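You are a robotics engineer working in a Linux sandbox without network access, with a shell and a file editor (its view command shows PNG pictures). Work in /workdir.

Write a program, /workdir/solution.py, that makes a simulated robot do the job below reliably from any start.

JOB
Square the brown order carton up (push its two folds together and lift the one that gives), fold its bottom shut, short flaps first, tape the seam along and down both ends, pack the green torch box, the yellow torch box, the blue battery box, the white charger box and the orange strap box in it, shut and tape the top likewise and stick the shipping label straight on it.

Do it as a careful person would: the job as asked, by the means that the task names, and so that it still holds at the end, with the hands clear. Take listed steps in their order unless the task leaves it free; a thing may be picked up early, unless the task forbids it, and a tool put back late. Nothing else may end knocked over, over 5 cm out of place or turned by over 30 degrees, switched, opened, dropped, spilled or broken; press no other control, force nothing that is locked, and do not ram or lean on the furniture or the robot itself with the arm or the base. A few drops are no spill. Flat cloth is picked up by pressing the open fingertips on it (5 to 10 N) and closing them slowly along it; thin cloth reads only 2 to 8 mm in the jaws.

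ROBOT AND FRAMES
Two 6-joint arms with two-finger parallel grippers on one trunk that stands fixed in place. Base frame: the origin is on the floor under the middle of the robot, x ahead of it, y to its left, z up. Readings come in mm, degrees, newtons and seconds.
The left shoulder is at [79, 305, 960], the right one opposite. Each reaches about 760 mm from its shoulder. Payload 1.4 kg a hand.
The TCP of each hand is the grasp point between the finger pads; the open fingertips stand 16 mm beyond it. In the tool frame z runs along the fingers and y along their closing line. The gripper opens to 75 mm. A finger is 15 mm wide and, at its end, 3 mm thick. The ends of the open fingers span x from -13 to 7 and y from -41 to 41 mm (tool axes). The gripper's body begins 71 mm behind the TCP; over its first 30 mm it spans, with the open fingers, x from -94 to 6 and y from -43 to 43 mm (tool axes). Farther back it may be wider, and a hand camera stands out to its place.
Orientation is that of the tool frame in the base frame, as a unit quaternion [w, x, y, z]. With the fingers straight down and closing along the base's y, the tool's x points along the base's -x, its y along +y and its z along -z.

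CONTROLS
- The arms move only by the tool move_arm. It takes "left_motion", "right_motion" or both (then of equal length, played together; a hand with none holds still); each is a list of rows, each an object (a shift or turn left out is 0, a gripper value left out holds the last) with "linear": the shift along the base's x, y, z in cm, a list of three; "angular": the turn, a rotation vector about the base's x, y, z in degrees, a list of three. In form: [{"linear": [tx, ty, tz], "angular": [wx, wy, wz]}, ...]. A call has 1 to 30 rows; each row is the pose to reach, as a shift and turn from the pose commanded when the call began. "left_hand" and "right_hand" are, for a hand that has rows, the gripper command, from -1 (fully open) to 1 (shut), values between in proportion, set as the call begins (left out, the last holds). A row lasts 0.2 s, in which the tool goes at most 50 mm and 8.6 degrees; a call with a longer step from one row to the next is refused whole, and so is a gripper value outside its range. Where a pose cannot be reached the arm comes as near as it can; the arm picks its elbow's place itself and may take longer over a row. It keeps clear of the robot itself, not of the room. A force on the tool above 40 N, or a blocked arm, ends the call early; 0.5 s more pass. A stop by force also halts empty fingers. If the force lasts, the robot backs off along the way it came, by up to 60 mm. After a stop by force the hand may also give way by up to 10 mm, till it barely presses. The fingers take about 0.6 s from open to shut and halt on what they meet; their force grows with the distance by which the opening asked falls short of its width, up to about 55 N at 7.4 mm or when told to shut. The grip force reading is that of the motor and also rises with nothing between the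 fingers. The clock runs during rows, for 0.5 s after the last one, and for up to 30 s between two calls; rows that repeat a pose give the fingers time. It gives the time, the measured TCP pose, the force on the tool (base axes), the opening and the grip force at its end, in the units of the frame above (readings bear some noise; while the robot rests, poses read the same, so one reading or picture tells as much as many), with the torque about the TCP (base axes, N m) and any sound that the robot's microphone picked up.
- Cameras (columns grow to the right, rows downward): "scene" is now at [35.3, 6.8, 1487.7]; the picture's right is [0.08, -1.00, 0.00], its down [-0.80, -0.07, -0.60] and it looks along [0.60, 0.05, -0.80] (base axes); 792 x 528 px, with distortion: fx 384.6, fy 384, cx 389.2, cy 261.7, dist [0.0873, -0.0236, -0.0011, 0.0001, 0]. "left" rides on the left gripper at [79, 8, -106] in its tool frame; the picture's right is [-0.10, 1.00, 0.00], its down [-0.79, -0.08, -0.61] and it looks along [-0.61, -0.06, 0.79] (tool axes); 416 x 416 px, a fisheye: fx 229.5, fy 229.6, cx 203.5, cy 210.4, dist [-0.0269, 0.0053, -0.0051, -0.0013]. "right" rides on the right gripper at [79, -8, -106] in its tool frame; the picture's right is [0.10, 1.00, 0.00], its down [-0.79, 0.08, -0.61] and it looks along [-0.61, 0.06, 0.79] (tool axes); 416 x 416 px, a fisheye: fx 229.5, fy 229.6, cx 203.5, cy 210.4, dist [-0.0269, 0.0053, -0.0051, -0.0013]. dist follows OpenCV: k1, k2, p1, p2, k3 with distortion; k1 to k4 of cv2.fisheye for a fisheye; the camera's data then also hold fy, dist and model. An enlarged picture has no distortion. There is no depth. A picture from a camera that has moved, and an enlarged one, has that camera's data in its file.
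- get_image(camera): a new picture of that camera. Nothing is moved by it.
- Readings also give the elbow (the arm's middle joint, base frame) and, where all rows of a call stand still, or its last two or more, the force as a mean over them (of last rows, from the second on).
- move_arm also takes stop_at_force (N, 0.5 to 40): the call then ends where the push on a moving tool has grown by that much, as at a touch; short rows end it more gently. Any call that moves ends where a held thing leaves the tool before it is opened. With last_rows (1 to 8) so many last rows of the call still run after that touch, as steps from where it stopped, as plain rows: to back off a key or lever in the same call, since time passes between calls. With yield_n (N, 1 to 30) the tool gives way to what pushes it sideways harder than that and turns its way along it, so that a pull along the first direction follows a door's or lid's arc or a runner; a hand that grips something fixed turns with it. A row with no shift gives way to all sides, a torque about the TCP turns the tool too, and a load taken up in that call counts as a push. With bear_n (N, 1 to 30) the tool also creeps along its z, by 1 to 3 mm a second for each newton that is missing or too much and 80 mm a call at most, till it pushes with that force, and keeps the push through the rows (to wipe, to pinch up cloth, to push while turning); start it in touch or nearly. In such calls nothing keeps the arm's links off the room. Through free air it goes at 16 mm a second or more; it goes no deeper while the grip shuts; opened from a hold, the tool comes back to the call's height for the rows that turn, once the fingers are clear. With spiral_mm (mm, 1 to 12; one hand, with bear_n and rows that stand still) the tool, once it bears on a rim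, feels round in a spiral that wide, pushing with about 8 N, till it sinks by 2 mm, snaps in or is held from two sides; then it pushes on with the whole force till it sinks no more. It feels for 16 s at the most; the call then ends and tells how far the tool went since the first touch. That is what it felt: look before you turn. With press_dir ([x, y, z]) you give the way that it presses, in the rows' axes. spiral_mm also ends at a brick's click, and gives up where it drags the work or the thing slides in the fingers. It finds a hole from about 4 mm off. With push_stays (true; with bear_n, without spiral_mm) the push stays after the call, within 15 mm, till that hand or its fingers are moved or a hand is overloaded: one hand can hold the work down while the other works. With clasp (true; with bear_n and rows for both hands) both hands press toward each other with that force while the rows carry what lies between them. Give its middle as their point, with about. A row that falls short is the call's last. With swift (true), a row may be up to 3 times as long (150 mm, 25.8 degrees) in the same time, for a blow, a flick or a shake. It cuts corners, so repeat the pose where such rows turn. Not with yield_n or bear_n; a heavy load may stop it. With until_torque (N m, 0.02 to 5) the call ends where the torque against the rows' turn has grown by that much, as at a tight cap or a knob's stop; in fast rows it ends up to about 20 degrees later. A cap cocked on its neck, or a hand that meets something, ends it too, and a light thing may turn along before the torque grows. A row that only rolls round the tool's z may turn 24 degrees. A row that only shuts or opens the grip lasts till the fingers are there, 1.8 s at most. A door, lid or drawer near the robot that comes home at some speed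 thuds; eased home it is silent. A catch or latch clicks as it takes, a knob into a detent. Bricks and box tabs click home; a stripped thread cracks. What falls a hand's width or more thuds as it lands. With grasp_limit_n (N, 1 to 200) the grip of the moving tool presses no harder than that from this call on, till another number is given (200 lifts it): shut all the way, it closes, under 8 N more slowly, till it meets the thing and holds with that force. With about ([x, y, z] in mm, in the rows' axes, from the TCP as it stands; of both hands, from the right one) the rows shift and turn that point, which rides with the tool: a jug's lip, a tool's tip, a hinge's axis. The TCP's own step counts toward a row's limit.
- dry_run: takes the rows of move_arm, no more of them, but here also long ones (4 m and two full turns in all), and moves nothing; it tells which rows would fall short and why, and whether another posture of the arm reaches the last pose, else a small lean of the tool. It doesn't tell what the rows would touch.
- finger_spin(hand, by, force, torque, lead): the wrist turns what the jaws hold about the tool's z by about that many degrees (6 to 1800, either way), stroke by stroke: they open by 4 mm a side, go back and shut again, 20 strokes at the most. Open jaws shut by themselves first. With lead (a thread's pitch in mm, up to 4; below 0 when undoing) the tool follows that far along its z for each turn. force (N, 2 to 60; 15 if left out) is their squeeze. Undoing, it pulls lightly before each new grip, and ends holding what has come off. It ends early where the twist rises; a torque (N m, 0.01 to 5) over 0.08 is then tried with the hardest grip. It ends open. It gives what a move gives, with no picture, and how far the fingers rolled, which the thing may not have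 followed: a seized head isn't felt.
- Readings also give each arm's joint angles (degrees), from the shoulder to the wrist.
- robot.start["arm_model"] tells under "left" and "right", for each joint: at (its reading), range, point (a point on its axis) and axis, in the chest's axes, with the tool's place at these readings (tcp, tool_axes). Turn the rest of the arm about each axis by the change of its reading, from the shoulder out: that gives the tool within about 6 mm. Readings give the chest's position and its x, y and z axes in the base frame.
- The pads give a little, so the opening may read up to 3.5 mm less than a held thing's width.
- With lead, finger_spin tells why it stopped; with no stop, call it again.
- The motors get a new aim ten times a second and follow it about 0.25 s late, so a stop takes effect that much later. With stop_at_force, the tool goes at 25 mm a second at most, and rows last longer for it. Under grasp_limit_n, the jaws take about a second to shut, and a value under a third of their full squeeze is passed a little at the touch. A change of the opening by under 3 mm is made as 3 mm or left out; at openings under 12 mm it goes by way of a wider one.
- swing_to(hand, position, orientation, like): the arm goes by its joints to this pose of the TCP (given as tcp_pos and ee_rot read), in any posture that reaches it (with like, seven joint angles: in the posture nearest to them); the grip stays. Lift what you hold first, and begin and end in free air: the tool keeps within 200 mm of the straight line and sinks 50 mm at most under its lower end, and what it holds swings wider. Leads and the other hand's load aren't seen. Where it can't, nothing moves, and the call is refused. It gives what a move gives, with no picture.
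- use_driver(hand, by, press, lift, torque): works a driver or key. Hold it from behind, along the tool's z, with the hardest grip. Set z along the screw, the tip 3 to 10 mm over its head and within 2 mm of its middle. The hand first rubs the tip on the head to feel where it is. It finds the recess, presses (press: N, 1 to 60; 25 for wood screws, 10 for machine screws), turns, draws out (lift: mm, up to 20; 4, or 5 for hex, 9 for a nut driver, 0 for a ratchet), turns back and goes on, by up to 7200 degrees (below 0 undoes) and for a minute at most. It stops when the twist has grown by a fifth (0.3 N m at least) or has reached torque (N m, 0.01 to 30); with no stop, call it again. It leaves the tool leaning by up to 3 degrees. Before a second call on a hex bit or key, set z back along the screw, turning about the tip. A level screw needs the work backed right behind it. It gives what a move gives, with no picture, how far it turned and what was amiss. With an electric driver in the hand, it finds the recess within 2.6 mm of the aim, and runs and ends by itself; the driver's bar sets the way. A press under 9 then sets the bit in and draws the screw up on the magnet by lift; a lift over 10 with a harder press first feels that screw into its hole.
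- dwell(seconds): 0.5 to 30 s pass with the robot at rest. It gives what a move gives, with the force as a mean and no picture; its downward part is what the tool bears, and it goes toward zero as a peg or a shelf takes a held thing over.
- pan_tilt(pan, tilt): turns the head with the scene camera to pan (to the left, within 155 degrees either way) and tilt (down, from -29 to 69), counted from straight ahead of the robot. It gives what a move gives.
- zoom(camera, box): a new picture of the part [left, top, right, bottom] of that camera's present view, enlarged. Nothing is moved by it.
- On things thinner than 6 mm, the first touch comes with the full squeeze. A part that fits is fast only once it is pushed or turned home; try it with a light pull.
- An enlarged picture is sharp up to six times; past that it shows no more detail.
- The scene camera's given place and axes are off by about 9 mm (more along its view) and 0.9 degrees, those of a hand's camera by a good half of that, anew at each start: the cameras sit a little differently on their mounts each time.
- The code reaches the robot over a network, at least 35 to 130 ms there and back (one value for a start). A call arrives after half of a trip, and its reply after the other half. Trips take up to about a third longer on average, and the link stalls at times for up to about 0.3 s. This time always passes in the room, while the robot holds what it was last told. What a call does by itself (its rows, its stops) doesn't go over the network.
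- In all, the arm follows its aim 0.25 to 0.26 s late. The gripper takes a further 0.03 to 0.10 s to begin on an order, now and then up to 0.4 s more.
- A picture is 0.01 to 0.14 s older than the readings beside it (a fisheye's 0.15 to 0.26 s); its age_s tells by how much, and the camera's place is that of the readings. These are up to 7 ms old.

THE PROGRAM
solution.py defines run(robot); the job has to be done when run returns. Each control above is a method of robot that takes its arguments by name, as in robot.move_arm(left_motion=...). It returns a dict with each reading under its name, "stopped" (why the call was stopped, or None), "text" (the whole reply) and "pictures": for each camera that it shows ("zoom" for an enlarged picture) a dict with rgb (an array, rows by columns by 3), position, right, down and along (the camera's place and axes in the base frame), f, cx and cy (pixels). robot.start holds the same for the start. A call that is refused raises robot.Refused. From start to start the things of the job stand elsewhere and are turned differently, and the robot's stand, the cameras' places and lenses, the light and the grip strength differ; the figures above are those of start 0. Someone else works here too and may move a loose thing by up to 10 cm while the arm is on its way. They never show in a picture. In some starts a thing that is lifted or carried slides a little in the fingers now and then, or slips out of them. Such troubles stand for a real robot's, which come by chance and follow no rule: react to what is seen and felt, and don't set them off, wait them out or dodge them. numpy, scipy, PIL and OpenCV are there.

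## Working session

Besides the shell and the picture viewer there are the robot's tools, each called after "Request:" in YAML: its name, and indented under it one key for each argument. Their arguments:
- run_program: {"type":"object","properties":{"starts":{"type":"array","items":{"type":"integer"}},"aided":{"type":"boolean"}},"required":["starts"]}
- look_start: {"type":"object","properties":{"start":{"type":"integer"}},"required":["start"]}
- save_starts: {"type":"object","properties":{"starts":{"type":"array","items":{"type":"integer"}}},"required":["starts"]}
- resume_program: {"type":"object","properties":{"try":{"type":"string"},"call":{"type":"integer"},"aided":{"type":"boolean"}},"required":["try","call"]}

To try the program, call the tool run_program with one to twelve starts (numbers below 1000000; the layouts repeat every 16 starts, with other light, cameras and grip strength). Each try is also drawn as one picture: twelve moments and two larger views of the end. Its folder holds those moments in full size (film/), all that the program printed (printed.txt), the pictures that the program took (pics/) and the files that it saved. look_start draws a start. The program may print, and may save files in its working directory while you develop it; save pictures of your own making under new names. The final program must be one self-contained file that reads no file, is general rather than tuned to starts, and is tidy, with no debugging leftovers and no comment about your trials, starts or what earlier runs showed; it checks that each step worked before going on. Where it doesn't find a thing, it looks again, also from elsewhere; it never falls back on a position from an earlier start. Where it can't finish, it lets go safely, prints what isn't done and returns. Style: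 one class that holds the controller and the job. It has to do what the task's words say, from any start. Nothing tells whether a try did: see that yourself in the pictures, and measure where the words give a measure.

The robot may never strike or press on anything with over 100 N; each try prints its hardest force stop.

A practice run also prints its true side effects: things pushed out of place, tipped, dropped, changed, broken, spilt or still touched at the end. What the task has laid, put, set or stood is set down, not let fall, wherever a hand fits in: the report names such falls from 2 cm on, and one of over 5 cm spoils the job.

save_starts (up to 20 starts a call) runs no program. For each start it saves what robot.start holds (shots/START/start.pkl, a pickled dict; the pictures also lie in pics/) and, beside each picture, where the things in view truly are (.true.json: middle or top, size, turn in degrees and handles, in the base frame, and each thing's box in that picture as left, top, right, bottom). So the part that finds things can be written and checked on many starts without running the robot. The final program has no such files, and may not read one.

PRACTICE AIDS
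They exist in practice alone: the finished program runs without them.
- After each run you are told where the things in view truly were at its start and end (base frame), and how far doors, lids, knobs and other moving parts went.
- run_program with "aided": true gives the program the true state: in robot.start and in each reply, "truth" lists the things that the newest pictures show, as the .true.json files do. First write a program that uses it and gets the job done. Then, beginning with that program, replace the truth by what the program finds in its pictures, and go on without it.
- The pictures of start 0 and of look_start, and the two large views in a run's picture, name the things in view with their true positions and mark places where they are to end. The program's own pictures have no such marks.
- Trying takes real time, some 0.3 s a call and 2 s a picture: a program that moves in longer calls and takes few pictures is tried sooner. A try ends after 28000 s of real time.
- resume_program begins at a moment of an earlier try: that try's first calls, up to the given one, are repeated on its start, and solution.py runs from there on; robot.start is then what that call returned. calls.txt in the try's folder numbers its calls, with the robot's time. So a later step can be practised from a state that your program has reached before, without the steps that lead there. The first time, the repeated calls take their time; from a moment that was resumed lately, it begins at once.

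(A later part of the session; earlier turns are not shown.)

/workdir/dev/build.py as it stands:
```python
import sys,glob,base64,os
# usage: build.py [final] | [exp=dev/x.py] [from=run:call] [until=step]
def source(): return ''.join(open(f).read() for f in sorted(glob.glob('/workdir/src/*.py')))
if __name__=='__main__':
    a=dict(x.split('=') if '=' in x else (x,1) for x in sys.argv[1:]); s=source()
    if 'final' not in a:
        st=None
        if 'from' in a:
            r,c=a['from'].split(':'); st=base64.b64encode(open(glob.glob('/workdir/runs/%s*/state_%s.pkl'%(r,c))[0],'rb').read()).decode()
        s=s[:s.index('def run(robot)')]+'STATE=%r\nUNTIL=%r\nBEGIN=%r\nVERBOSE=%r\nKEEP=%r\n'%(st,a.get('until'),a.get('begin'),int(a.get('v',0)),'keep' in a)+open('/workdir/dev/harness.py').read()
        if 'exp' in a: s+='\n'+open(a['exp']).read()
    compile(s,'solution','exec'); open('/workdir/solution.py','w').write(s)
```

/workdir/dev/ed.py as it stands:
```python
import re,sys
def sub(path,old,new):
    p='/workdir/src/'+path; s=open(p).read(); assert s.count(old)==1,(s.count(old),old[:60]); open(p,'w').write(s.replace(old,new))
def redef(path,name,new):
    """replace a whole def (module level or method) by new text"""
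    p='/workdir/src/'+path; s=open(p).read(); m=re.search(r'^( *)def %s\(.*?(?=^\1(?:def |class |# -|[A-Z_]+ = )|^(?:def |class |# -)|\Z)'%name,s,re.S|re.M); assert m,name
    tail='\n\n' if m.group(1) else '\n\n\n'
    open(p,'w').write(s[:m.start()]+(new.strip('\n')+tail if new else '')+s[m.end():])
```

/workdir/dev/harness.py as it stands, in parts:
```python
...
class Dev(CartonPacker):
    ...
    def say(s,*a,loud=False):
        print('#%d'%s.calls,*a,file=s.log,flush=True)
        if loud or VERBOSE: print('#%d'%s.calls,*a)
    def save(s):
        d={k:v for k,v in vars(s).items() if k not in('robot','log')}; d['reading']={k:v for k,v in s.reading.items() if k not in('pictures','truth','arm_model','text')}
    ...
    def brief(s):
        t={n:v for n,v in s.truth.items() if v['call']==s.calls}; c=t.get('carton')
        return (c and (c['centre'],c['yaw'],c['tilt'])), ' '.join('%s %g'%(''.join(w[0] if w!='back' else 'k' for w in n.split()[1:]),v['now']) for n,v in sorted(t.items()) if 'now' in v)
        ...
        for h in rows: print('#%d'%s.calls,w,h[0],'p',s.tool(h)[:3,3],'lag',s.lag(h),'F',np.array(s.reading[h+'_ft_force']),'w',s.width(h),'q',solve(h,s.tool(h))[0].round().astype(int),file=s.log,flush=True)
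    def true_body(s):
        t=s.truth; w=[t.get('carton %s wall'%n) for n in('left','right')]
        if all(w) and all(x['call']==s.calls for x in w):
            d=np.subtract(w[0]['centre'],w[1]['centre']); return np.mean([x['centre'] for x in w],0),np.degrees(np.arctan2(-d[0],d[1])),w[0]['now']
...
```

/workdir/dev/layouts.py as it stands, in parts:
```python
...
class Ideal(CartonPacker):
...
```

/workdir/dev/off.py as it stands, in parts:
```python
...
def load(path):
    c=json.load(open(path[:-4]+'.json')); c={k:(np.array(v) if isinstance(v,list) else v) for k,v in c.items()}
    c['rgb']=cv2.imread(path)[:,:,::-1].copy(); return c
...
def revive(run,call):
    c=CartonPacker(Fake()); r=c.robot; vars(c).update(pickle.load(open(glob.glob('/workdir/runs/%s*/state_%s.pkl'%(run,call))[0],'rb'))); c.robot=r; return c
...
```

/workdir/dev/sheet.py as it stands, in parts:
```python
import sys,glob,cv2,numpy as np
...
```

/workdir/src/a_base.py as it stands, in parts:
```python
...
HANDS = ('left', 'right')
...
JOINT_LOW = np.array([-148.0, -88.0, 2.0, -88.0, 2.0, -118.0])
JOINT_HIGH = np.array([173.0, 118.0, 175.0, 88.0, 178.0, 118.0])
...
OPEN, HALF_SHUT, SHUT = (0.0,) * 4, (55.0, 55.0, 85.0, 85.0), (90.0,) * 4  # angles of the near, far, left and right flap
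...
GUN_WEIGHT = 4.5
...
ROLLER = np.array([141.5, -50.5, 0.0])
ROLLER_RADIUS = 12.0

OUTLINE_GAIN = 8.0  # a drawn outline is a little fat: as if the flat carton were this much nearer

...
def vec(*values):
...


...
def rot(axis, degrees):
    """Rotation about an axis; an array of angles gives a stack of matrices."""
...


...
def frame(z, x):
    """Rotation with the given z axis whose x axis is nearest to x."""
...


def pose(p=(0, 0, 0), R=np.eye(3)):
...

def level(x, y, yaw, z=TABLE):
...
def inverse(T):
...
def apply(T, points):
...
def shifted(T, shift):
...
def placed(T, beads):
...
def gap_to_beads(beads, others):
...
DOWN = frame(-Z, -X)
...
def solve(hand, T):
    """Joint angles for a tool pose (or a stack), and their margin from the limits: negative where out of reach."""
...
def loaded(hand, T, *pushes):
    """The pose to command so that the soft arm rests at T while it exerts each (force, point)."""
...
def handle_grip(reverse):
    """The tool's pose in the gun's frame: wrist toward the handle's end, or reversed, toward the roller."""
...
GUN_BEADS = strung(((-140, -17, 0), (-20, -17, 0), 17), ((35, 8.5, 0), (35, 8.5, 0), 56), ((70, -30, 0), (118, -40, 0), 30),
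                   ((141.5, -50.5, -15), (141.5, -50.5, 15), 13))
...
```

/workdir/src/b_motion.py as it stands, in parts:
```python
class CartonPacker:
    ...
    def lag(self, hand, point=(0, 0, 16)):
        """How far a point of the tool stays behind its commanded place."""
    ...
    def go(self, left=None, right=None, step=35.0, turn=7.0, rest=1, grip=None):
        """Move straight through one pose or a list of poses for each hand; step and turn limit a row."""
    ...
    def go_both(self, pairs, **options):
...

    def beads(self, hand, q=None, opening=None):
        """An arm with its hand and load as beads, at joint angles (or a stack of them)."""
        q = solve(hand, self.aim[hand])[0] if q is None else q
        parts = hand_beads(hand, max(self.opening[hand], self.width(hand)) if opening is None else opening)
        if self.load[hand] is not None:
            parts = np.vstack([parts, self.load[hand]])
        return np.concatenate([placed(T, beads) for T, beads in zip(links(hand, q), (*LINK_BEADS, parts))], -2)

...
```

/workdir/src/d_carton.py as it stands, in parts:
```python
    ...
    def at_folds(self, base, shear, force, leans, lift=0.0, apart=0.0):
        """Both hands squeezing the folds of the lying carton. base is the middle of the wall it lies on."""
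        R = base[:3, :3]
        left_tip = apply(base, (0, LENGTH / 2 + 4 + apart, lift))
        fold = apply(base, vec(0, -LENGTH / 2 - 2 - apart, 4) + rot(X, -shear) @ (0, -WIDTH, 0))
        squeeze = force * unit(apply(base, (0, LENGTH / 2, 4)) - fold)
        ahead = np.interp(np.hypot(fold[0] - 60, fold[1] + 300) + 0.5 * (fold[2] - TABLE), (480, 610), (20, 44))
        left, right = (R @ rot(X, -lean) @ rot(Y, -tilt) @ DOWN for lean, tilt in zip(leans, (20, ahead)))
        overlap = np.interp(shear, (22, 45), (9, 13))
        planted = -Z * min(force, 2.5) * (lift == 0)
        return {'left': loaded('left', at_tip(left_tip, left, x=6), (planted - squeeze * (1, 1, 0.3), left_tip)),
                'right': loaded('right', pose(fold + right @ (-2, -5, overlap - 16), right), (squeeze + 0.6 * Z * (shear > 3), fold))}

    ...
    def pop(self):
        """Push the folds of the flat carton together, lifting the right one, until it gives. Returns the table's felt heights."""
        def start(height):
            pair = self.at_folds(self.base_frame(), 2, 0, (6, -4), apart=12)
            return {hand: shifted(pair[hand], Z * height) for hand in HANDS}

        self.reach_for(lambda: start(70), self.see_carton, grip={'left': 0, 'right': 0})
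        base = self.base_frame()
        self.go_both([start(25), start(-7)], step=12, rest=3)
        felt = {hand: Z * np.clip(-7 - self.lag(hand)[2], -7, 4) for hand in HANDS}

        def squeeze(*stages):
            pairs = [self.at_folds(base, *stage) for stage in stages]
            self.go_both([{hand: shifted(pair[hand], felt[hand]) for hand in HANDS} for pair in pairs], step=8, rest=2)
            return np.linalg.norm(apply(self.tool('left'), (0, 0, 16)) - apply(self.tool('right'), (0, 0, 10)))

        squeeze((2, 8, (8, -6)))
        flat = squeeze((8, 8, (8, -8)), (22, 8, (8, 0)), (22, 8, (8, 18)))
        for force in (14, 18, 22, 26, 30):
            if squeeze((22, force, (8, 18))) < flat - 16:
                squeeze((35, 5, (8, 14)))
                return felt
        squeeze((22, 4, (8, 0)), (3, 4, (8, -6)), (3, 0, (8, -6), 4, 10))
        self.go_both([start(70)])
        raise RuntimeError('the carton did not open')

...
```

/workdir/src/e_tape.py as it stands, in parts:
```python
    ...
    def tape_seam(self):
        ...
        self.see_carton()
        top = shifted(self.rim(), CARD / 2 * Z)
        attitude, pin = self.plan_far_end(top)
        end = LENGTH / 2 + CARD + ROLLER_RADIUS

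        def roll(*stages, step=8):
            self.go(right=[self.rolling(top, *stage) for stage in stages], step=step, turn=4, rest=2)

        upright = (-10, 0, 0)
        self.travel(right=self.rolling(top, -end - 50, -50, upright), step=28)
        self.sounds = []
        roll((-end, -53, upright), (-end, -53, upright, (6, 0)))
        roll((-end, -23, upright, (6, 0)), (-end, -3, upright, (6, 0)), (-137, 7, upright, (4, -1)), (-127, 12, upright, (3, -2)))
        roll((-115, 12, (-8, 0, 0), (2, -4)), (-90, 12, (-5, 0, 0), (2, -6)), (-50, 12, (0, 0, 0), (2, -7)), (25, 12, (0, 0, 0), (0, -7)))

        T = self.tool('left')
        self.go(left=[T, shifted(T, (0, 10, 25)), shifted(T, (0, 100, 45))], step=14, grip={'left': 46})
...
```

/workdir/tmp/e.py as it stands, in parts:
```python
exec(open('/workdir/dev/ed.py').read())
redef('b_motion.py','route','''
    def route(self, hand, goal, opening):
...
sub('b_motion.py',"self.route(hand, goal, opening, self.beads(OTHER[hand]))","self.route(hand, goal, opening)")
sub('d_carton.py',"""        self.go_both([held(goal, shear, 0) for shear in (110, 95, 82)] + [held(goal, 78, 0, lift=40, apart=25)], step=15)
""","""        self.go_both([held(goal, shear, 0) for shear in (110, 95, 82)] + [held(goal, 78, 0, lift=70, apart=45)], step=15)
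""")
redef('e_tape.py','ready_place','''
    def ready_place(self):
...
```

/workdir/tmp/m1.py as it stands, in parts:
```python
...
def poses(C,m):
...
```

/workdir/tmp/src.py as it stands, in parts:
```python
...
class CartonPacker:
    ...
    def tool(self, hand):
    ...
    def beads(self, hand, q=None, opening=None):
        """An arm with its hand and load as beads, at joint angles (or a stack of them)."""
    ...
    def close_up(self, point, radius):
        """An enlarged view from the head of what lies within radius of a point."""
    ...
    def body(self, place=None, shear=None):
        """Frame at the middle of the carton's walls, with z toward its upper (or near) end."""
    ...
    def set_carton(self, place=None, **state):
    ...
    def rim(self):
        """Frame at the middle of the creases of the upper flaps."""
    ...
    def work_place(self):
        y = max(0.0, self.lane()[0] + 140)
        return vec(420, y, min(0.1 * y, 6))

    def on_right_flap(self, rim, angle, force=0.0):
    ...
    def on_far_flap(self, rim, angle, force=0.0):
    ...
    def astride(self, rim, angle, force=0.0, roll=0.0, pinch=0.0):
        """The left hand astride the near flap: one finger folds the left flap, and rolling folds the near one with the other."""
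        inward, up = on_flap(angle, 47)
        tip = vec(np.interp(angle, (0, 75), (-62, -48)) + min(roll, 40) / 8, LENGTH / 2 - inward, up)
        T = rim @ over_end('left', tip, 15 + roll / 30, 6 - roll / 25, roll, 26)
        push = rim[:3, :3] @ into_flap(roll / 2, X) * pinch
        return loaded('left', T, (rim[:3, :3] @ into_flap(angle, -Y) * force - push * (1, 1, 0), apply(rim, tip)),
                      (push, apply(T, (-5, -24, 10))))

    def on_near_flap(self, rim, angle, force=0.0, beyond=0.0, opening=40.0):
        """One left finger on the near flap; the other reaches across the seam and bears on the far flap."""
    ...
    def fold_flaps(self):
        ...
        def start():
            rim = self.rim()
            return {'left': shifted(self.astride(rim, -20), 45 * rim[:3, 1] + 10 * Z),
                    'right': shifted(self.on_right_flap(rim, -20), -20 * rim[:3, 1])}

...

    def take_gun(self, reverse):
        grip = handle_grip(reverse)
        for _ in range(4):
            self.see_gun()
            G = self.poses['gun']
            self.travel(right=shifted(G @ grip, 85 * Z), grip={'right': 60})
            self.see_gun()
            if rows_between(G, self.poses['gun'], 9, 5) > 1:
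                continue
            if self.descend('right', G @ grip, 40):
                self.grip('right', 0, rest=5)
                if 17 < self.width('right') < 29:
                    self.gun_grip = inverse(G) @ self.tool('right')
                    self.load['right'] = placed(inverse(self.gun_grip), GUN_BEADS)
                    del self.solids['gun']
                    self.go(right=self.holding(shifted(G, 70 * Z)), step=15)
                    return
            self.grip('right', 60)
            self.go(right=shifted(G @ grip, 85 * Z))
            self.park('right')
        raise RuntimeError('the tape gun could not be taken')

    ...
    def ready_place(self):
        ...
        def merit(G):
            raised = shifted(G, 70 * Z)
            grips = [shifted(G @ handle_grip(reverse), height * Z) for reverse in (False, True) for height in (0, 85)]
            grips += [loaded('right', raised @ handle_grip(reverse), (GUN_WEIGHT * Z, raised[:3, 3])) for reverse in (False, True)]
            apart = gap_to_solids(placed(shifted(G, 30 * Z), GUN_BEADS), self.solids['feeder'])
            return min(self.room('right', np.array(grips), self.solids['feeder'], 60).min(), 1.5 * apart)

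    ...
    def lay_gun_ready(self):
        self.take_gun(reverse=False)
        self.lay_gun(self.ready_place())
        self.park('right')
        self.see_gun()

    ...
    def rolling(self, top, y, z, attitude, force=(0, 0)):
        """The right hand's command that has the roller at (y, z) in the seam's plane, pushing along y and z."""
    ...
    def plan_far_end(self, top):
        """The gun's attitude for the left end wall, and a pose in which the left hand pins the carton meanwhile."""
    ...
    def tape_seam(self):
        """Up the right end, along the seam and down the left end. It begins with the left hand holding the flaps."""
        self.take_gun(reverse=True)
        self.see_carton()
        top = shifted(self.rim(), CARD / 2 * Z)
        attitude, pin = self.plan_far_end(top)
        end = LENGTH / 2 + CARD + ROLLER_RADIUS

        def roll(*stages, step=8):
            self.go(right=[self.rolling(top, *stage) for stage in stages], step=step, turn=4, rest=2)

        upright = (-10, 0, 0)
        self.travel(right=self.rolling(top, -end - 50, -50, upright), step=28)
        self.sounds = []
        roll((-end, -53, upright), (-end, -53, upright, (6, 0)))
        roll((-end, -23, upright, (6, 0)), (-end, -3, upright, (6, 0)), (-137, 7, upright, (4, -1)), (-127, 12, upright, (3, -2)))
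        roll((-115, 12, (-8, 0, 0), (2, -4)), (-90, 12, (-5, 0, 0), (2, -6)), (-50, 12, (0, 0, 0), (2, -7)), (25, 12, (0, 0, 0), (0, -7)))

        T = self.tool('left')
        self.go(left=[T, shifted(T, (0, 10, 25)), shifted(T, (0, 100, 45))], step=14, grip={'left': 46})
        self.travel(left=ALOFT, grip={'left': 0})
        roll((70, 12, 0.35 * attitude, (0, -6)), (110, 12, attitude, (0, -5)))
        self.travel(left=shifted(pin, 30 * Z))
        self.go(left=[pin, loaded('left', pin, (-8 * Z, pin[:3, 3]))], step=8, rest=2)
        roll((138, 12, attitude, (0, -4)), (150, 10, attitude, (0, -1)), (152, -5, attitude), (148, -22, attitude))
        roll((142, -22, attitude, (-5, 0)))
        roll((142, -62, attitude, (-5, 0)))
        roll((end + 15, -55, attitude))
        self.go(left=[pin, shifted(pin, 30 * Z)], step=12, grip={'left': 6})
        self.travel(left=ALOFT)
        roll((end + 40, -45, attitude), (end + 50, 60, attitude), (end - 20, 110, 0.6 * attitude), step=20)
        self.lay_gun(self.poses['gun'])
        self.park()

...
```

```bash
cd /workdir; cat > tmp/t6.py <<'EOF'
exec(open('dev/layouts.py').read())
c=Ideal(9); c.lying=False; c.shear=90.; c.gun_grip=handle_grip(True)
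def worst(h,Ts):
    q,m=solve(h,np.array(Ts)); i=m.argmin(); j=np.minimum(q[i]-JOINT_LOW,JOINT_HIGH-q[i]); return '%4.0f(%d,%s)'%(m[i],i,'q%d'%(j.argmin()+1) if abs(j.min()-m[i])<1e-6 else 'r ')
for lower in (OPEN,SHUT):
  c.lower=lower; print('fold: left | right ; near ; first wall')
  for y in (0,45):
    for x in (390,420,450):
      o=[]
      for yaw in (-5,0,5):
        c.set_carton((x,y,yaw)); r=c.rim(); top=shifted(r,2*Z)
        L=[shifted(c.astride(r,-20),45*r[:3,1]+10*Z),c.astride(r,0),c.astride(r,94,6),c.astride(r,96,6,65,4),c.astride(r,96,6,100,4.5)]
        R=[shifted(c.on_right_flap(r,-20),-20*r[:3,1]),c.on_right_flap(r,97,5.5),shifted(c.on_far_flap(r,-20),-85*r[:3,1]),c.on_far_flap(r,-20),c.on_far_flap(r,45,4.3),c.on_far_flap(r,90,13)]
        N=[c.on_near_flap(r,8),c.on_near_flap(r,50,5.5),c.on_near_flap(r,90,8,8),shifted(c.on_near_flap(r,90),(0,100,45))]
        u=(-10,0,0); W=[c.rolling(top,-190,-50,u),c.rolling(top,-140,-53,u,(6,0)),c.rolling(top,-127,12,u,(3,-2)),c.rolling(top,25,12,(0,0,0),(0,-7))]
        o.append(' '.join([worst('left',L),worst('right',R),worst('left',N),worst('right',W)]))
      print(x,y,' || '.join(o))
EOF
python3 tmp/t6.py
```

```text
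fold: left | right ; near ; first wall
390 0  -11(0,q6)   26(0,q5)   14(3,q4)    5(1,q4) ||    4(0,q6)   24(0,q5)   21(3,q4)    9(0,q3) ||   13(0,q5)   20(2,q4)   28(3,q4)   10(1,q4)
420 0   -8(0,q6)   26(0,q5)   11(3,q4)    4(1,q4) ||    9(0,q6)   24(0,q5)   19(3,q4)    7(1,q4) ||   13(0,q5)   11(2,r )   27(3,q4)    8(1,q4)
450 0   -5(0,q6)   26(0,q5)    7(3,q4)    3(1,q4) ||   13(0,q6)   15(2,r )   16(3,q4)    6(1,q4) ||   13(0,q5)   -8(2,r )   24(3,q4)    7(1,q4)
390 45  -28(0,q6)   30(2,q5)    4(3,q4)   -4(1,q4) ||  -22(0,q6)   27(2,q5)   11(3,q4)    2(1,q4) ||  -13(0,q6)   25(0,q5)   18(3,q4)    5(1,q4)
420 45  -25(0,q6)   29(2,q5)    2(3,q4)   -2(1,q4) ||  -17(0,q6)   27(2,q5)    9(3,q4)    2(1,q4) ||   -6(0,q6)   18(2,r )   17(3,q4)    5(1,q4)
450 45  -22(0,q6)   29(2,q5)   -2(3,q4)   -0(1,q4) ||  -13(0,q6)   22(2,r )    7(3,q4)    3(1,q4) ||    1(0,q6)   -1(2,r )   15(3,q4)    5(1,q4)
fold: left | right ; near ; first wall
390 0  -11(0,q6)   26(0,q5)   29(3,q6)  -38(0,q4) ||    4(0,q6)   24(0,q5)   37(3,q6)  -31(1,q4) ||   13(2,q3)   23(0,q5)   39(3,q5)  -27(1,q4)
420 0   -8(0,q6)   26(0,q5)   28(3,q6)  -30(1,q4) ||    9(0,q6)   24(0,q5)   36(3,q6)  -25(1,q4) ||   13(0,q5)   23(0,q5)   39(3,q5)  -22(1,q4)
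450 0   -5(0,q6)   26(0,q5)   26(3,q4)  -24(0,q4) ||   13(0,q6)   24(0,q5)   35(3,q4)  -20(1,q4) ||   13(0,q5)   14(2,r )   39(3,q5)  -17(1,q4)
390 45  -28(0,q6)   30(2,q5)   17(3,q6)  -37(0,q4) ||  -22(0,q6)   27(2,q5)   24(3,q6)  -30(0,q4) ||  -13(0,q6)   25(0,q5)   32(3,q6)  -25(1,q4)
420 45  -25(0,q6)   29(2,q5)   17(3,q6)  -29(0,q4) ||  -17(0,q6)   27(2,q5)   25(3,q6)  -24(0,q4) ||   -6(0,q6)   25(0,q5)   33(3,q6)  -20(1,q4)
450 45  -22(0,q6)   29(2,q5)   17(3,q4)  -23(0,q4) ||  -13(0,q6)   27(2,q5)   25(3,q6)  -19(0,q4) ||    1(0,q6)   21(2,r )   33(3,q6)  -15(1,q4)
```

```bash
cd /workdir; cat > tmp/p.py <<'EOF'
exec(open('dev/ed.py').read())
redef('a_base.py','handle_grip','''
def handle_grip(slant=None):
    """The tool's pose in the gun's frame: the plain grip, or the reversed one for taping with the fingers at a slant."""
    return pose((-52, -17, -6), rot(Y, -15) @ DOWN if slant is None else rot(Y, slant) @ frame(-Z, X))
''')
sub('a_base.py',"ROLLER_RADIUS = 12.0\n","ROLLER_RADIUS = 12.0\nHIGH_SLANT, LOW_SLANT = 14.0, -14.0  # grips for the carton standing on its flaps, and on its bottom\n")
sub('e_tape.py','''    def take_gun(self, reverse):
        grip = handle_grip(reverse)''','''    def take_gun(self, slant=None):
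        grip = handle_grip(slant)''')
sub('e_tape.py','''            grips = [shifted(G @ handle_grip(reverse), height * Z) for reverse in (False, True) for height in (0, 85)]
            grips += [loaded('right', raised @ handle_grip(reverse), (GUN_WEIGHT * Z, raised[:3, 3])) for reverse in (False, True)]
''','''            holds = [handle_grip(slant) for slant in (None, HIGH_SLANT, LOW_SLANT)]
            grips = [shifted(G @ hold, height * Z) for hold in holds for height in (0, 85)]
            grips += [loaded('right', raised @ hold, (GUN_WEIGHT * Z, raised[:3, 3])) for hold in holds]
''')
sub('e_tape.py','self.take_gun(reverse=False)','self.take_gun()')
sub('e_tape.py','self.take_gun(reverse=True)','self.take_gun(HIGH_SLANT if self.lower == OPEN else LOW_SLANT)')
sub('d_flaps.py',"15 + roll / 30, 6 - roll / 25, roll, 26)","15 + roll / 30, np.interp(angle, (-20, 40), (20, 6)) - roll / 25, roll, 26)")
sub('d_flaps.py',"45 * rim[:3, 1] + 10 * Z","25 * rim[:3, 1] + 10 * Z")
sub('d_flaps.py',"vec(420, y, min(0.1 * y, 6))","vec(420, y, min(2 + 0.08 * y, 6))")
sub('e_tape.py',"shifted(T, (0, 10, 25)), shifted(T, (0, 100, 45))]","shifted(T, (0, 10, 25)), shifted(T, (0, 60, 55))]")
sub('e_tape.py',"roll((end + 40, -45, attitude), (end + 50, 60, attitude), (end - 20, 110, 0.6 * attitude), step=20)","roll((end + 25, -20, attitude), (end + 25, 40, attitude), (end - 40, 75, 0.6 * attitude), (0, 60, 0 * attitude), step=20)")
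EOF
python3 tmp/p.py;  python3 tmp/t5.py 9 2 10 4; grep -n "roll(" tmp/src.py | cut -c1-60 | head -3
```

```text
9 [420.   0.   2.] [61.7 10.3 -2.2] [-47.9  14.2] [ 60.  -4. -80.] 2.4s  | take_gun:1177: feeder=8; tape_seam:1281: ik=0; travel:1185: feeder=9; lay_gun:1186: feeder=4
9 [420.   0.   2.] [56.7 20.3 -8.1] [-63.7  14.5] [ 62.  -3. -78.] 2.2s  | take_gun:1177: feeder=10; travel:1273: arms=-2; tape_seam:1274: arms=-11; tape_seam:1275: arms=-11; tape_seam:1276: arms=-11; tape_seam:1277: arms=-11; tape_seam:1278: arms=-6; tape_seam:1279: arms=1; ERR the left arm has no free way [('tape_seam', 1280), ('travel', 670), ('route', 657)]: ik=-99
2 [420.   42.7   5.4] [64.4 17.7 -2. ] [-56.1  -6.2] [ 64. -11. -76.] 2.4s  | tape_seam:1274: arms=7; tape_seam:1275: arms=7; tape_seam:1281: ik=0
2 [420.   42.7   5.4] [50.2 25.  -4. ] [-98.4  31.2] [ 45.   2. -89.] 2.2s  | travel:1273: arms=-4; tape_seam:1274: arms=-11; tape_seam:1275: arms=-12; tape_seam:1276: arms=-13; tape_seam:1277: arms=-13; tape_seam:1278: arms=-8; tape_seam:1279: arms=-4; travel:1280: arms=5; tape_seam:1281: ik=-6
10 [420.   25.1   4. ] [60.  13.7 -1.8] [-55.5   9.5] [ 61.  -3. -80.] 2.4s  | tape_seam:1274: arms=10; tape_seam:1275: arms=10; tape_seam:1281: ik=0
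10 [420.   25.1   4. ] [54.2 23.2 -6.4] [-90.7  42. ] [ 55.  11. -83.] 2.3s  | travel:1273: arms=-3; tape_seam:1274: arms=-13; tape_seam:1275: arms=-13; tape_seam:1276: arms=-11; tape_seam:1277: arms=-14; tape_seam:1278: arms=-6; tape_seam:1279: arms=-5; ERR the left arm has no free way [('tape_seam', 1280), ('travel', 670), ('route', 657)]: ik=-99
4 [420.   0.   2.] [61.7 10.3 -2.2] [-47.9  14.2] [ 60.  -4. -80.] 2.3s  | tape_seam:1281: ik=0
4 [420.   0.   2.] [56.7 20.3 -8.1] [-63.7  14.5] [ 62.  -3. -78.] 2.2s  | travel:1273: arms=-2; tape_seam:1274: arms=-11; tape_seam:1275: arms=-11; tape_seam:1276: arms=-11; tape_seam:1277: arms=-11; tape_seam:1278: arms=-6; tape_seam:1279: arms=1; ERR the left arm has no free way [('tape_seam', 1280), ('travel', 670), ('route', 657)]: ik=-99
1259:        def roll(*stages, step=8):
1265:        roll((-end, -53, upright), (-end, -53, upright,
1266:        roll((-end, -23, upright, (6, 0)), (-end, -3, u
```

```bash
cd /workdir; cat > tmp/t6.py <<'EOF'
exec(open('dev/layouts.py').read())
def one(a):
    g,x,y=a
    c=Ideal(9); c.lying=False; c.shear=90.; c.lower=SHUT; c.solids={'card':c.solids['card']}
    c.gun_grip=handle_grip(g); c.load['right']=placed(inverse(c.gun_grip),GUN_BEADS)
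    c.set_carton((x,y,2+0.08*y)); top=shifted(c.rim(),2*Z); o=[]
    for tilt in (0,10):
        u=(-10,0,tilt); W=[c.rolling(top,-175,-45,u),c.rolling(top,-140,-45,u,(6,0)),c.rolling(top,-127,12,u,(3,-2)),c.rolling(top,-50,12,(0,0,tilt),(0,-7)),c.rolling(top,25,12,(0,0,tilt),(0,-7))]
        o.append(solve('right',np.array(W))[1].round())
    a,T=c.plan_far_end(top)
    R=np.array([c.rolling(top,y,z,a,f) for y,z,f in ((110, 12, (0, -5)), (150, 10, (0, 0)), (150, -22, (0, 0)), (142, -22, (-5, 0)), (142, -60, (-5, 0)))]); q,m=solve('right',R)
    ql,ml=solve('left',loaded('left',T,(-8*Z,T[:3,3])))
    return ' '.join(map(str,(g,x,y,*o,a,apply(inverse(top),apply(T,(0,0,16)))[:2],'gap %.0f ik %.0f %.0f'%(gap_to_beads(c.beads('right',q),c.beads('left',ql,0)).min(),m.min(),ml))))
from multiprocessing import Pool
for o in Pool(2).imap(one,list(itertools.product((14,6,-2),(420,455),(0,43)))): print(o,flush=True)
EOF
python3 tmp/t6.py
```

```text
14 420 0 [-20. -20.   1.   7.   7.] [ 4.  2. 26. 34. 35.] [62.7  9.8 -2.1] [-47.7   5.4] gap 36 ik 10 59
14 420 43 [-17. -17.   0.   9.  10.] [ 5.  3. 25. 35. 38.] [58.1 14.  -0.2] [-52.7  16.4] gap 26 ik 9 49
14 455 0 [-15. -15.   2.  11.  11.] [ 6.  5. 25. 35. 38.] [64.  12.9 -3.8] [-51.7   6.9] gap 47 ik 10 61
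14 455 43 [-13. -12.   2.  12.  14.] [ 8.  6. 26. 37. 40.] [59.6 16.7 -2.1] [-53.6   5.2] gap 37 ik 10 58
6 420 0 [-1. -4. 19. 30. 29.] [22. 23. 31. 43. 40.] [62.4 13.9 -2.4] [-57.7  30.5] gap 29 ik 10 54
6 420 43 [-1. -3. 22. 30. 31.] [25. 23. 37. 48. 40.] [56.9 17.  -1. ] [-56.4  29.4] gap 18 ik 8 44
6 455 0 [-0. -2. 22. 31. 32.] [25. 23. 38. 49. 44.] [60.9 15.2 -3.2] [-53.5  13. ] gap 39 ik 10 63
6 455 43 [ 1. -1. 21. 32. 34.] [26. 24. 43. 52. 44.] [56.5 19.9  0. ] [-75.6   1.1] gap 33 ik 10 56
-2 420 0 [14. 16. 24. 37. 35.] [27. 29. 38. 50. 42.] [59.2 17.3 -1.2] [-82.1  19.7] gap 24 ik 9 44
-2 420 43 [19. 18. 29. 43. 36.] [32. 35. 43. 50. 42.] [52.1 20.6  0.5] [-66.7  23. ] gap 14 ik 9 49
-2 455 0 [21. 18. 30. 42. 40.] [35. 37. 44. 54. 45.] [60.6 19.7 -2.1] [-59.2  25.3] gap 34 ik 10 61
-2 455 43 [21. 19. 35. 48. 40.] [40. 41. 50. 53. 46.] [55.4 22.2 -3. ] [-82.8  21. ] gap 26 ik 9 54
```

```bash
cd /workdir; cat > tmp/p.py <<'EOF'
exec(open('dev/ed.py').read())
sub('a_base.py',"14.0, -14.0","14.0, 7.0")
sub('d_flaps.py',"vec(420, y,","vec(425 if self.lower == OPEN else 450, y,")
sub('e_tape.py',"upright = (-10, 0, 0)","upright = (-10, 0, 0 if self.lower == OPEN else 5)")
sub('e_tape.py',"(end + 25, 40, attitude), (end - 40, 75, 0.6 * attitude), (0, 60, 0 * attitude), step=20)","(end + 25, 35, attitude), (end - 40, 55, 0.6 * attitude), (0, 40, 0.1 * attitude), step=20)")
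EOF
python3 tmp/p.py;  python3 tmp/t5.py 9 2; python3 - <<'EOF'
p='/workdir/dev/harness.py'; s=open(p).read()
s=s.replace("    def true_body(s):","""    def peek(s,tag):
        # practice only: one more picture, to log the truth
        if not PEEK: return
        P=s.body()[:3,3]+Z*60; s.close_up(P,330); t=s.truth; g=t.get('red tape gun'); o=[]
        if s.load['right'] is not None and g and g['call']==s.calls and s.gun_grip is not None:
            G=s.tool('right')@inverse(s.gun_grip); o=['gun err',G[:3,3]-g['centre'],'roller',apply(inverse(s.rim()),apply(G,ROLLER)),g['yaw'],g['tilt']]
        s.say('peek',tag,s.brief(),*o,s.sounds.count('rip'))
    def true_body(s):""")
s=s.replace("file=s.log,flush=True)\n    def peek","file=s.log,flush=True)\n        if any(w.startswith(k) for k in (PEEK or '').split(',') if k): s.peek(w)\n    def peek")
open(p,'w').write(s)
p='/workdir/dev/build.py'; s=open(p).read()
s=s.replace("KEEP=%r\\n'%(","KEEP=%r\\nPEEK=%r\\n'%(").replace("'keep' in a)","'keep' in a,a.get('peek'))")
open(p,'w').write(s)
EOF
python3 dev/build.py peek=fold_flaps,roll,tape_seam
```

```text
9 [425.   0.   2.] [61.9 11.4 -1.7] [-53.1  -3. ] [ 56. -13. -82.] 2.5s  | take_gun:1177: feeder=8; tape_seam:1281: ik=0; travel:1185: feeder=9; lay_gun:1186: feeder=4
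9 [450.   0.   2.] [63.2 15.8 -1.3] [-56.6  12.7] [ 54. -11. -84.] 2.5s  | take_gun:1177: feeder=8; tape_seam:1278: ik=4; tape_seam:1281: ik=0; travel:1185: feeder=10; lay_gun:1186: feeder=4
2 [425.   42.7   5.4] [60.  16.7 -1.5] [-56.7   2.4] [ 63.   1. -77.] 2.5s  | take_gun:1177: feeder=9; tape_seam:1274: arms=8; tape_seam:1275: arms=7; tape_seam:1281: ik=0; lay_gun:1186: feeder=5
2 [450.   42.7   5.4] [57.  19.6  1.3] [-64.6   0.3] [ 53.  -9. -85.] 2.5s  | take_gun:1177: feeder=9; tape_seam:1281: ik=0; lay_gun:1186: feeder=6
```

Request:
run_program:
  starts: [9]
  aided: true

```text
start 9: the program ran to its end; ended at 70 s after 56 calls; force stops 1, the hardest at 40 N; side effects: none; picture: runs/074_start9/film.png
truly, at the start (base frame, mm): brown order carton middle [399.0, 126.0, 742.0], turned -87.0 degrees; green torch box middle [551.0, 375.0, 776.0], turned -128.0 degrees; brown order carton inside top [357.0, 124.0, 833.0], turned -87.0 degrees; yellow torch box middle [480.0, 431.0, 776.0], turned -128.0 degrees; blue battery box middle [450.0, 521.0, 759.0], turned -128.0 degrees; white charger box middle [385.0, 440.0, 765.0], turned -128.0 degrees; orange strap box middle [363.0, 524.0, 760.0], turned -128.0 degrees; shipping label middle [488.0, -412.0, 823.0], turned -83.0 degrees; brown order carton back bottom flap middle [314.0, -58.0, 752.0], turned to 0.0 degrees (shut 90.0, open 0.0); brown order carton front bottom flap middle [305.0, 122.0, 742.0], turned to 0.0 degrees (shut 90.0, open 0.0); brown order carton back wall middle [407.0, -54.0, 752.0], turned to 178.0 degrees (shut 90.0, open 0.0); brown order carton left bottom flap middle [308.0, 157.0, 749.0], turned to 0.0 degrees (shut 90.0, open 0.0); order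 board middle [457.0, 449.0, 744.0], turned -128.0 degrees; brown order carton left wall middle [397.0, 161.0, 749.0], turned to 2.0 degrees (shut 90.0, open 0.0); brown order carton back top flap middle [501.0, -49.0, 752.0], turned to 0.0 degrees (shut 90.0, open 0.0); brown order carton left top flap middle [487.0, 165.0, 749.0], turned to 0.0 degrees (shut 90.0, open 0.0)
truly, at the end (base frame, mm): brown order carton middle [399.0, 126.0, 742.0], turned -87.0 degrees; green torch box middle [551.0, 375.0, 776.0], turned -128.0 degrees; brown order carton inside top [357.0, 124.0, 833.0], turned -87.0 degrees; yellow torch box middle [480.0, 431.0, 776.0], turned -128.0 degrees; blue battery box middle [450.0, 521.0, 759.0], turned -128.0 degrees; white charger box middle [385.0, 440.0, 765.0], turned -128.0 degrees; orange strap box middle [363.0, 524.0, 760.0], turned -128.0 degrees; shipping label middle [488.0, -412.0, 823.0], turned -83.0 degrees; brown order carton left wall middle [397.0, 161.0, 749.0], turned to 2.0 degrees (shut 90.0, open 0.0); brown order carton right wall middle [409.0, -89.0, 745.0], turned to 2.0 degrees (shut 90.0, open 0.0); brown order carton left top flap middle [487.0, 165.0, 749.0], turned to 0.0 degrees (shut 90.0, open 0.0); brown order carton left bottom flap middle [308.0, 157.0, 749.0], turned to 0.0 degrees (shut 90.0, open 0.0); brown order carton right bottom flap middle [319.0, -93.0, 745.0], turned to -0.0 degrees (shut 90.0, open 0.0); brown order carton back wall middle [407.0, -54.0, 752.0], turned to 178.0 degrees (shut 90.0, open 0.0); packing tools board middle [416.0, -350.0, 744.0], turned -83.0 degrees; brown order carton front top flap middle [493.0, 130.0, 742.0], turned to 0.0 degrees (shut 90.0, open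 0.0)
truly, parts that move: brown order carton back bottom flap turns from 90 (shut) to 0 (open) degrees: 0 at the start, 0 to 0 on the way, 0 at the end; brown order carton front bottom flap turns from 90 (shut) to 0 (open) degrees: 0 at the start, 0 to 0 on the way, 0 at the end; brown order carton back wall turns from 90 (shut) to 0 (open) degrees: 178 at the start, 178 to 178 on the way, 178 at the end; brown order carton left bottom flap turns from 90 (shut) to 0 (open) degrees: 0 at the start, 0 to 0 on the way, 0 at the end; brown order carton left wall turns from 90 (shut) to 0 (open) degrees: 2 at the start, 2 to 2 on the way, 2 at the end; brown order carton back top flap turns from 90 (shut) to 0 (open) degrees: 0 at the start, 0 to 0 on the way, 0 at the end; brown order carton left top flap turns from 90 (shut) to 0 (open) degrees: 0 at the start, 0 to 0 on the way, 0 at the end; brown order carton front top flap turns from 90 (shut) to 0 (open) degrees: 0 at the start, 0 to 0 on the way, 0 at the end
#54 ! pop:937<square_up:962 ['stopped in row 9 (right hand): the force on the tool passed its limit at 40 N (the readings are from after the stop); the commanded pose is now the measured one']
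#54 FAILED RuntimeError('stopped in row 9 (right hand): the force on the tool passed its limit at 40 N (the readings are from after the stop); the commanded pose is now the measured one') play:576<play:1341<go:594<go_both:597<pop:937<square_up:962
#54 END step 2 t=67 cpu=15
```

```bash
cd /workdir; grep -v -E "zoom|get_image" runs/074_start9/log.txt | tail -32 | cut -c1-200; grep "pop" runs/073_start9/log.txt | grep -v joints | cut -c1-200 | head -12; cat runs/074_start9/calls.txt | tail -4 | cut -c1-300; python3 dev/sheet.py last 3 520 54-70
```

```text
#2 travel:674<survey:885 r p [ 115.2 -568.1 1049.1] lag [ 0.8  1.2 -0.2] F [ 0.6 -1.3  0.3] w 0.0 q [-75   0  88  80  90 -20]
#17 see_carton [407.7  34.9   2.5] 2.0 None
#19 see_carton [405.2  35.7   2.5] 2.0 None
#23 see_label label [ 490.3 -411.8  823. ] err [2.3 0.2 0. ] -0.4
#25 see_box green [551.5 374.7 776. ] err [ 0.5 -0.3  0. ] -0.4
#27 see_box yellow [481.2 430.8 776. ] err [ 1.2 -0.2  0. ] -0.3
#29 see_box blue [450.9 521.4 759. ] err [0.9 0.4 0. ] -0.6
#31 see_box white [385.4 438.  765. ] err [ 0.4 -2.   0. ] -1.6
#33 see_box orange [363.5 524.  760. ] err [0.5 0.  0. ] -0.2
#35 order (array([2.5, 1.8]), np.float64(-0.2)) tools [ 418.5 -349.9] 6.7 label in board [ 64.  -69.9  83. ] card [734.3  22.  862.9]
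#35 STEP 1 lay the tape gun ready t=17
#37 travel:674<take_gun:1167 r p [ 357.7 -287.2  856.1] lag [-0.9 -0.4 -0.1] F [ 0.  -0.4  0.8] w 60.0 q [  2   8 125  32  89  -5]
#38 see_gun gun [ 406.7 -263.9  777. ] err [2.7 2.1 0. ] 0.6
#39 descend:1154<take_gun:1171 r p [ 358.1 -287.4  812.4] lag [-1.4 -0.2 -1.4] F [-0.2  0.2 -0.4] w 60.0 q [  2  14 130  21  89  -5]
#40 descend:1157<take_gun:1171 r p [ 356.5 -287.4  791.1] lag [-1.1 -0.4 -1.5] F [-0.5  1.   0.9] w 60.0 q [  2  17 132  16  89  -5]
#41 descend:1157<take_gun:1171 r p [ 356.1 -287.1  771. ] lag [-0.7 -0.7 -1.4] F [-1.   0.5  0.2] w 60.0 q [  2  21 133  11  89  -5]
#42 grip:600<take_gun:1172 r p [ 356.  -287.6  770.7] lag [-0.6 -0.1 -1.2] F [0.5 1.1 0.2] w 21.8 q [  2  21 133  11  89  -5]
#43 take_gun:1177<lay_gun_ready:1207 r p [ 356.6 -288.8  840.3] lag [18.   3.9 11.4] F [ 1.1 -0.3 -3.6] w 21.8 q [  2   9 127  28  89  -5]
#44 travel:674<lay_gun:1185 r p [ 330.8 -367.   831.4] lag [14.2 -7.8  7.5] F [ 1.7  0.7 -3.3] w 21.8 q [-13  10 129  36 105  69]
#45 lay_gun:1186<lay_gun_ready:1208 r p [ 332.  -370.5  772.4] lag [ 1.1  3.7 -3.8] F [-0.1  0.9  3.3] w 21.8 q [-13  20 133  22 106  69]
#46 grip:600<lay_gun:1188 r p [ 331.9 -370.5  772.5] lag [ 1.2  3.8 -3.9] F [ 0.3 -0.5  0.3] w 59.8 q [-13  20 133  22 106  69]
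#47 lay_gun:1190<lay_gun_ready:1208 r p [ 332.4 -366.8  853.3] lag [ 0.7 -0.3  0.4] F [ 2.4 -1.  -0.8] w 59.8 q [-13   7 125  42 104  69]
#48 travel:674<park:677 r p [ 116.  -566.4 1046.8] lag [ 0.  -0.5  2.1] F [ 0.5  0.7 -0.5] w 59.8 q [-75   0  89  80  90 -20]
#49 see_gun gun [ 357.2 -417.3  777. ] err [1.2 0.7 0. ] -0.1
#49 STEP 2 square the carton up t=56
#50 see_tube [405.3  35.9   2.5] 2.0 None
#51 travel:674<reach_for:923 l p [395.3 269.3 828.6] lag [-0.2 -0.9 -1.6] F [ 0.1 -0.2 -0.3] w 0.0 q [  2  15 124  20  86   7]
#52 travel:674<reach_for:923 r p [ 416.  -198.3  829.5] lag [-1.  -0.  -2.4] F [0.  0.2 0.9] w 0.0 q [ 15  21 116  22  90  13]
#53 see_carton [405.2  36.2   2.6] 2.0 None
#54 ! pop:937<square_up:962 ['stopped in row 9 (right hand): the force on the tool passed its limit at 40 N (the readings are from after the stop); the commanded pose is now the measured one']
#54 FAILED RuntimeError('stopped in row 9 (right hand): the force on the tool passed its limit at 40 N (the readings are from after the stop); the commanded pose is now the measured one') play:576<pla
#54 END step 2 t=67 cpu=15
#52 pop:876<square_up:901 l p [399.2 266.6 753.8] lag [-2.5 -0.9 -3.9] F [-0.5 -0.3  2.2] w 0.0 q [  3  28 129   2  86   7]
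#52 pop:876<square_up:901 r p [ 419.1 -200.   755.9] lag [-1.6 -1.  -5.8] F [-0.7 -0.2  5. ] w 0.0 q [ 14  32 120   7  90  12]
#53 squeeze:881<pop:884 l p [397.3 250.4 754. ] lag [ -4.8 -33.2   2.8] F [-2.   8.9  2.8] w 0.0 q [  4  28 129   2  84   9]
#53 squeeze:881<pop:884 r p [ 417.  -181.3  757.8] lag [ 1.7 33.2  7.4] F [-0.6 -6.   0.7] w 0.0 q [ 15  32 120   7  87  14]
#54 squeeze:881<pop:885 l p [397.4 250.9 754. ] lag [ -3.8 -33.5   3.5] F [0.  6.9 2.3] w 0.0 q [  4  28 129   3  84   9]
#54 squeeze:881<pop:885 r p [ 416.2 -172.9  818.7] lag [ 8.6 47.3  0. ] F [ 0.2 -9.3  0.4] w 0.0 q [ 28  30 106  32 114  19]
#55 squeeze:881<pop:887 l p [397.5 249.5 754.3] lag [ -3.7 -60.4  12.4] F [-0.3 14.4  2.7] w 0.0 q [  4  28 129   2  83   9]
#55 squeeze:881<pop:887 r p [ 416.2 -171.3  818. ] lag [11.6 82.   3.5] F [  1.  -13.2   2.3] w 0.0 q [ 28  30 106  32 114  19]
#56 squeeze:881<pop:887 l p [397.3 247.9 754.3] lag [ -4.6 -77.2  19.6] F [-1.1 17.4  1.1] w 0.0 q [  4  28 129   2  83   9]
#56 squeeze:881<pop:887 r p [ 416.5 -164.8  818.2] lag [12.  99.5  7. ] F [  2.7 -14.2   3. ] w 0.0 q [ 28  30 105  32 113  20]
#57 squeeze:881<pop:887 l p [397.3 246.8 754.5] lag [ -6.7 -93.9  27.6] F [-1.9 21.1  0.3] w 0.0 q [  4  28 129   2  83   9]
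#57 squeeze:881<pop:887 r p [ 416.6 -163.1  820.4] lag [ 11.4 121.9   9.8] F [  2.1 -18.2   5.5] w 0.0 q [ 28  30 105  32 112  20]
53 64.5 s zoom
54 66.8 s move_arm
55 66.9 s get_image
56 69.7 s pan_tilt
/workdir/runs/074_start9 4
```

View /workdir/tmp/s.png

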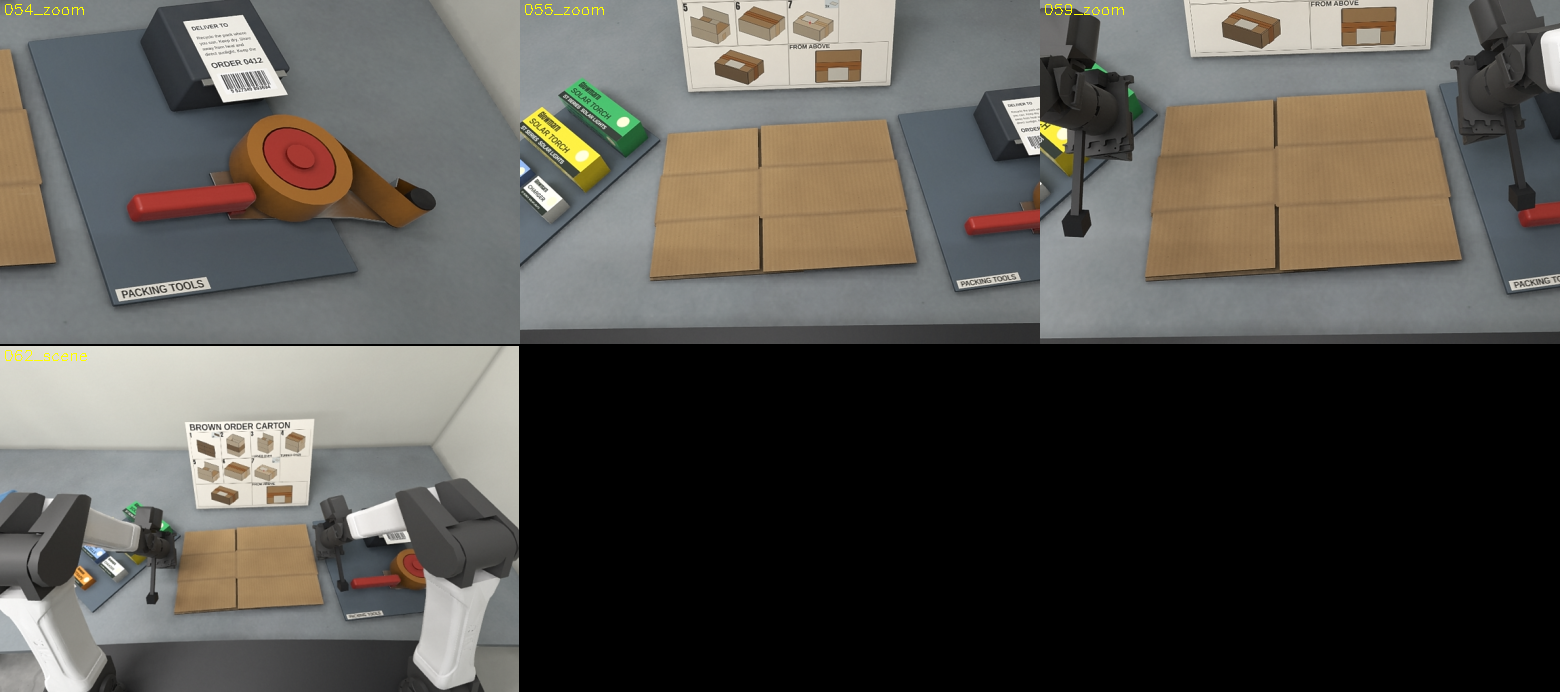

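```bash
cd /workdir; python3 - <<'EOF'
exec(open('dev/off.py').read())
c=revive('074_start9',54); print({k:v for k,v in c.reading.items() if 'right' in k or 'left_t' in k or 'left_f' in k})
print(apply(inverse(c.poses['tools board']),apply(c.tool('right'),(0,0,16))), apply(inverse(level(*c.place)),apply(c.tool('right'),(0,0,16))))
EOF
grep -l "passed its limit" runs/*/printed.txt | head; grep -h "passed its limit" runs/*/printed.txt | cut -c1-150 | head
```

```text
{'left_tcp_pos': [394.5, 269.4, 753.8], 'left_ft_force': [0.2, -1.0, -0.2], 'right_tcp_pos': [417.4, -196.6, 757.0], 'right_ee_rot': [0.177, -0.013, 0.983, 0.041], 'right_ft_force': [2.8, 1.7, -1.3], 'right_moment': [0.01, 0.05, -0.05], 'right_grip_width': 0.0, 'right_gripper_force': 0.0, 'right_joint angles': [14.7, 31.6, 0.0, 120.5, 6.9, 90.2, 13.1], 'right_elbow': [212.9, -260.0, 1184.9], "right joints allow a turn about the tool's z of": [110.0, -130.0], 'right_mean force': [-2.19, -1.68, 12.76], 'stopped in row 9 (right hand)': 'the force on the tool passed its limit at 40 N (the readings are from after the stop); the commanded pose is now the measured one'}
[ 22.5 153.    2.1] [   7.4 -232.     2.1]
runs/005_start8/printed.txt
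runs/010_start8/printed.txt
runs/029_start12/printed.txt
runs/029_start6/printed.txt
runs/041_start9/printed.txt
runs/045_start9/printed.txt
runs/046_start9/printed.txt
runs/074_start9/printed.txt
   ! ['stops so far: 1, the hardest at 40 N', 'stopped in row 7 (right hand): the force on the tool passed its limit at 40 N (the readings are from af
   STOPPED stopped in row 7 (right hand): the force on the tool passed its limit at 40 N (the readings are from after the stop); the commanded pose is
   ! ['stops so far: 1, the hardest at 40 N', 'stopped in row 3 (left hand): the force on the tool passed its limit at 40 N (the readings are from aft
   STOPPED stopped in row 3 (left hand): the force on the tool passed its limit at 40 N (the readings are from after the stop); the commanded pose is 
>> 18 2.0 178.0; >> 22 2.0 178.0; >> 26 2.0 178.0; >> 30 2.0 178.0;    ! ['stops so far: 1, the hardest at 40 N', 'stopped in row 16 (left hand): the 
   STOPPED stopped in row 16 (left hand): the force on the tool passed its limit at 40 N (the readings are from after the stop); the commanded pose is
>> 18 2.0 178.0; >> 22 20.5 159.5;    ! ['stops so far: 1, the hardest at 40 N', 'stopped in row 16 (left hand): the force on the tool passed its limi
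   STOPPED stopped in row 16 (left hand): the force on the tool passed its limit at 40 N (the readings are from after the stop); the commanded pose is
>> over 59.5 120.5;    ! ['stops so far: 2, the hardest at 40 N', 'stopped in row 4 (left hand): the force on the tool passed its limit at 40 N (the r
   STOPPED stopped in row 4 (left hand): the force on the tool passed its limit at 40 N (the readings are from after the stop); the commanded pose is 
```

```bash
cd /workdir; cat > tmp/p.py <<'EOF'
exec(open('dev/ed.py').read())
sub('d_carton.py','''        self.go_both([start(25), start(-7)], step=12, rest=3)
        felt = {hand: Z * np.clip(-7 - self.lag(hand)[2], -7, 4) for hand in HANDS}
''','''        felt = self.feel_down(start(0))
''')
sub('d_carton.py',"        squeeze((2, 8, (8, -6)))\n","        squeeze((2, 0, (6, -4), 2, 12), (2, 3, (8, -6), 2), (2, 8, (8, -6)))\n")
sub('d_carton.py',"np.interp(shear, (22, 45), (9, 13))","np.interp(shear, (2, 8, 22, 45), (3, 9, 9, 13))")
sub('b_motion.py','''    def beads(self''','''    def feel_down(self, poses):
        """Lower the hands bit by bit about the given poses until they touch. Returns how much higher each one did."""
        self.go(**{hand: shifted(T, 9 * Z) for hand, T in poses.items()}, step=12, rest=3)
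        sag = {hand: self.lag(hand)[2] for hand in poses}
        for height in range(6, -13, -3):
            free = [hand for hand in poses if self.lag(hand)[2] > sag[hand] - 2.5]
            if free:
                self.go(**{hand: shifted(poses[hand], height * Z) for hand in free}, rest=2)
        return {hand: Z * (self.tool(hand) - T)[2, 3] for hand, T in poses.items()}

    def beads(self''')
EOF
python3 tmp/p.py; python3 dev/build.py from=074_start9:49 peek=fold_flaps,roll,tape_seam
```

```text
(no output)
```

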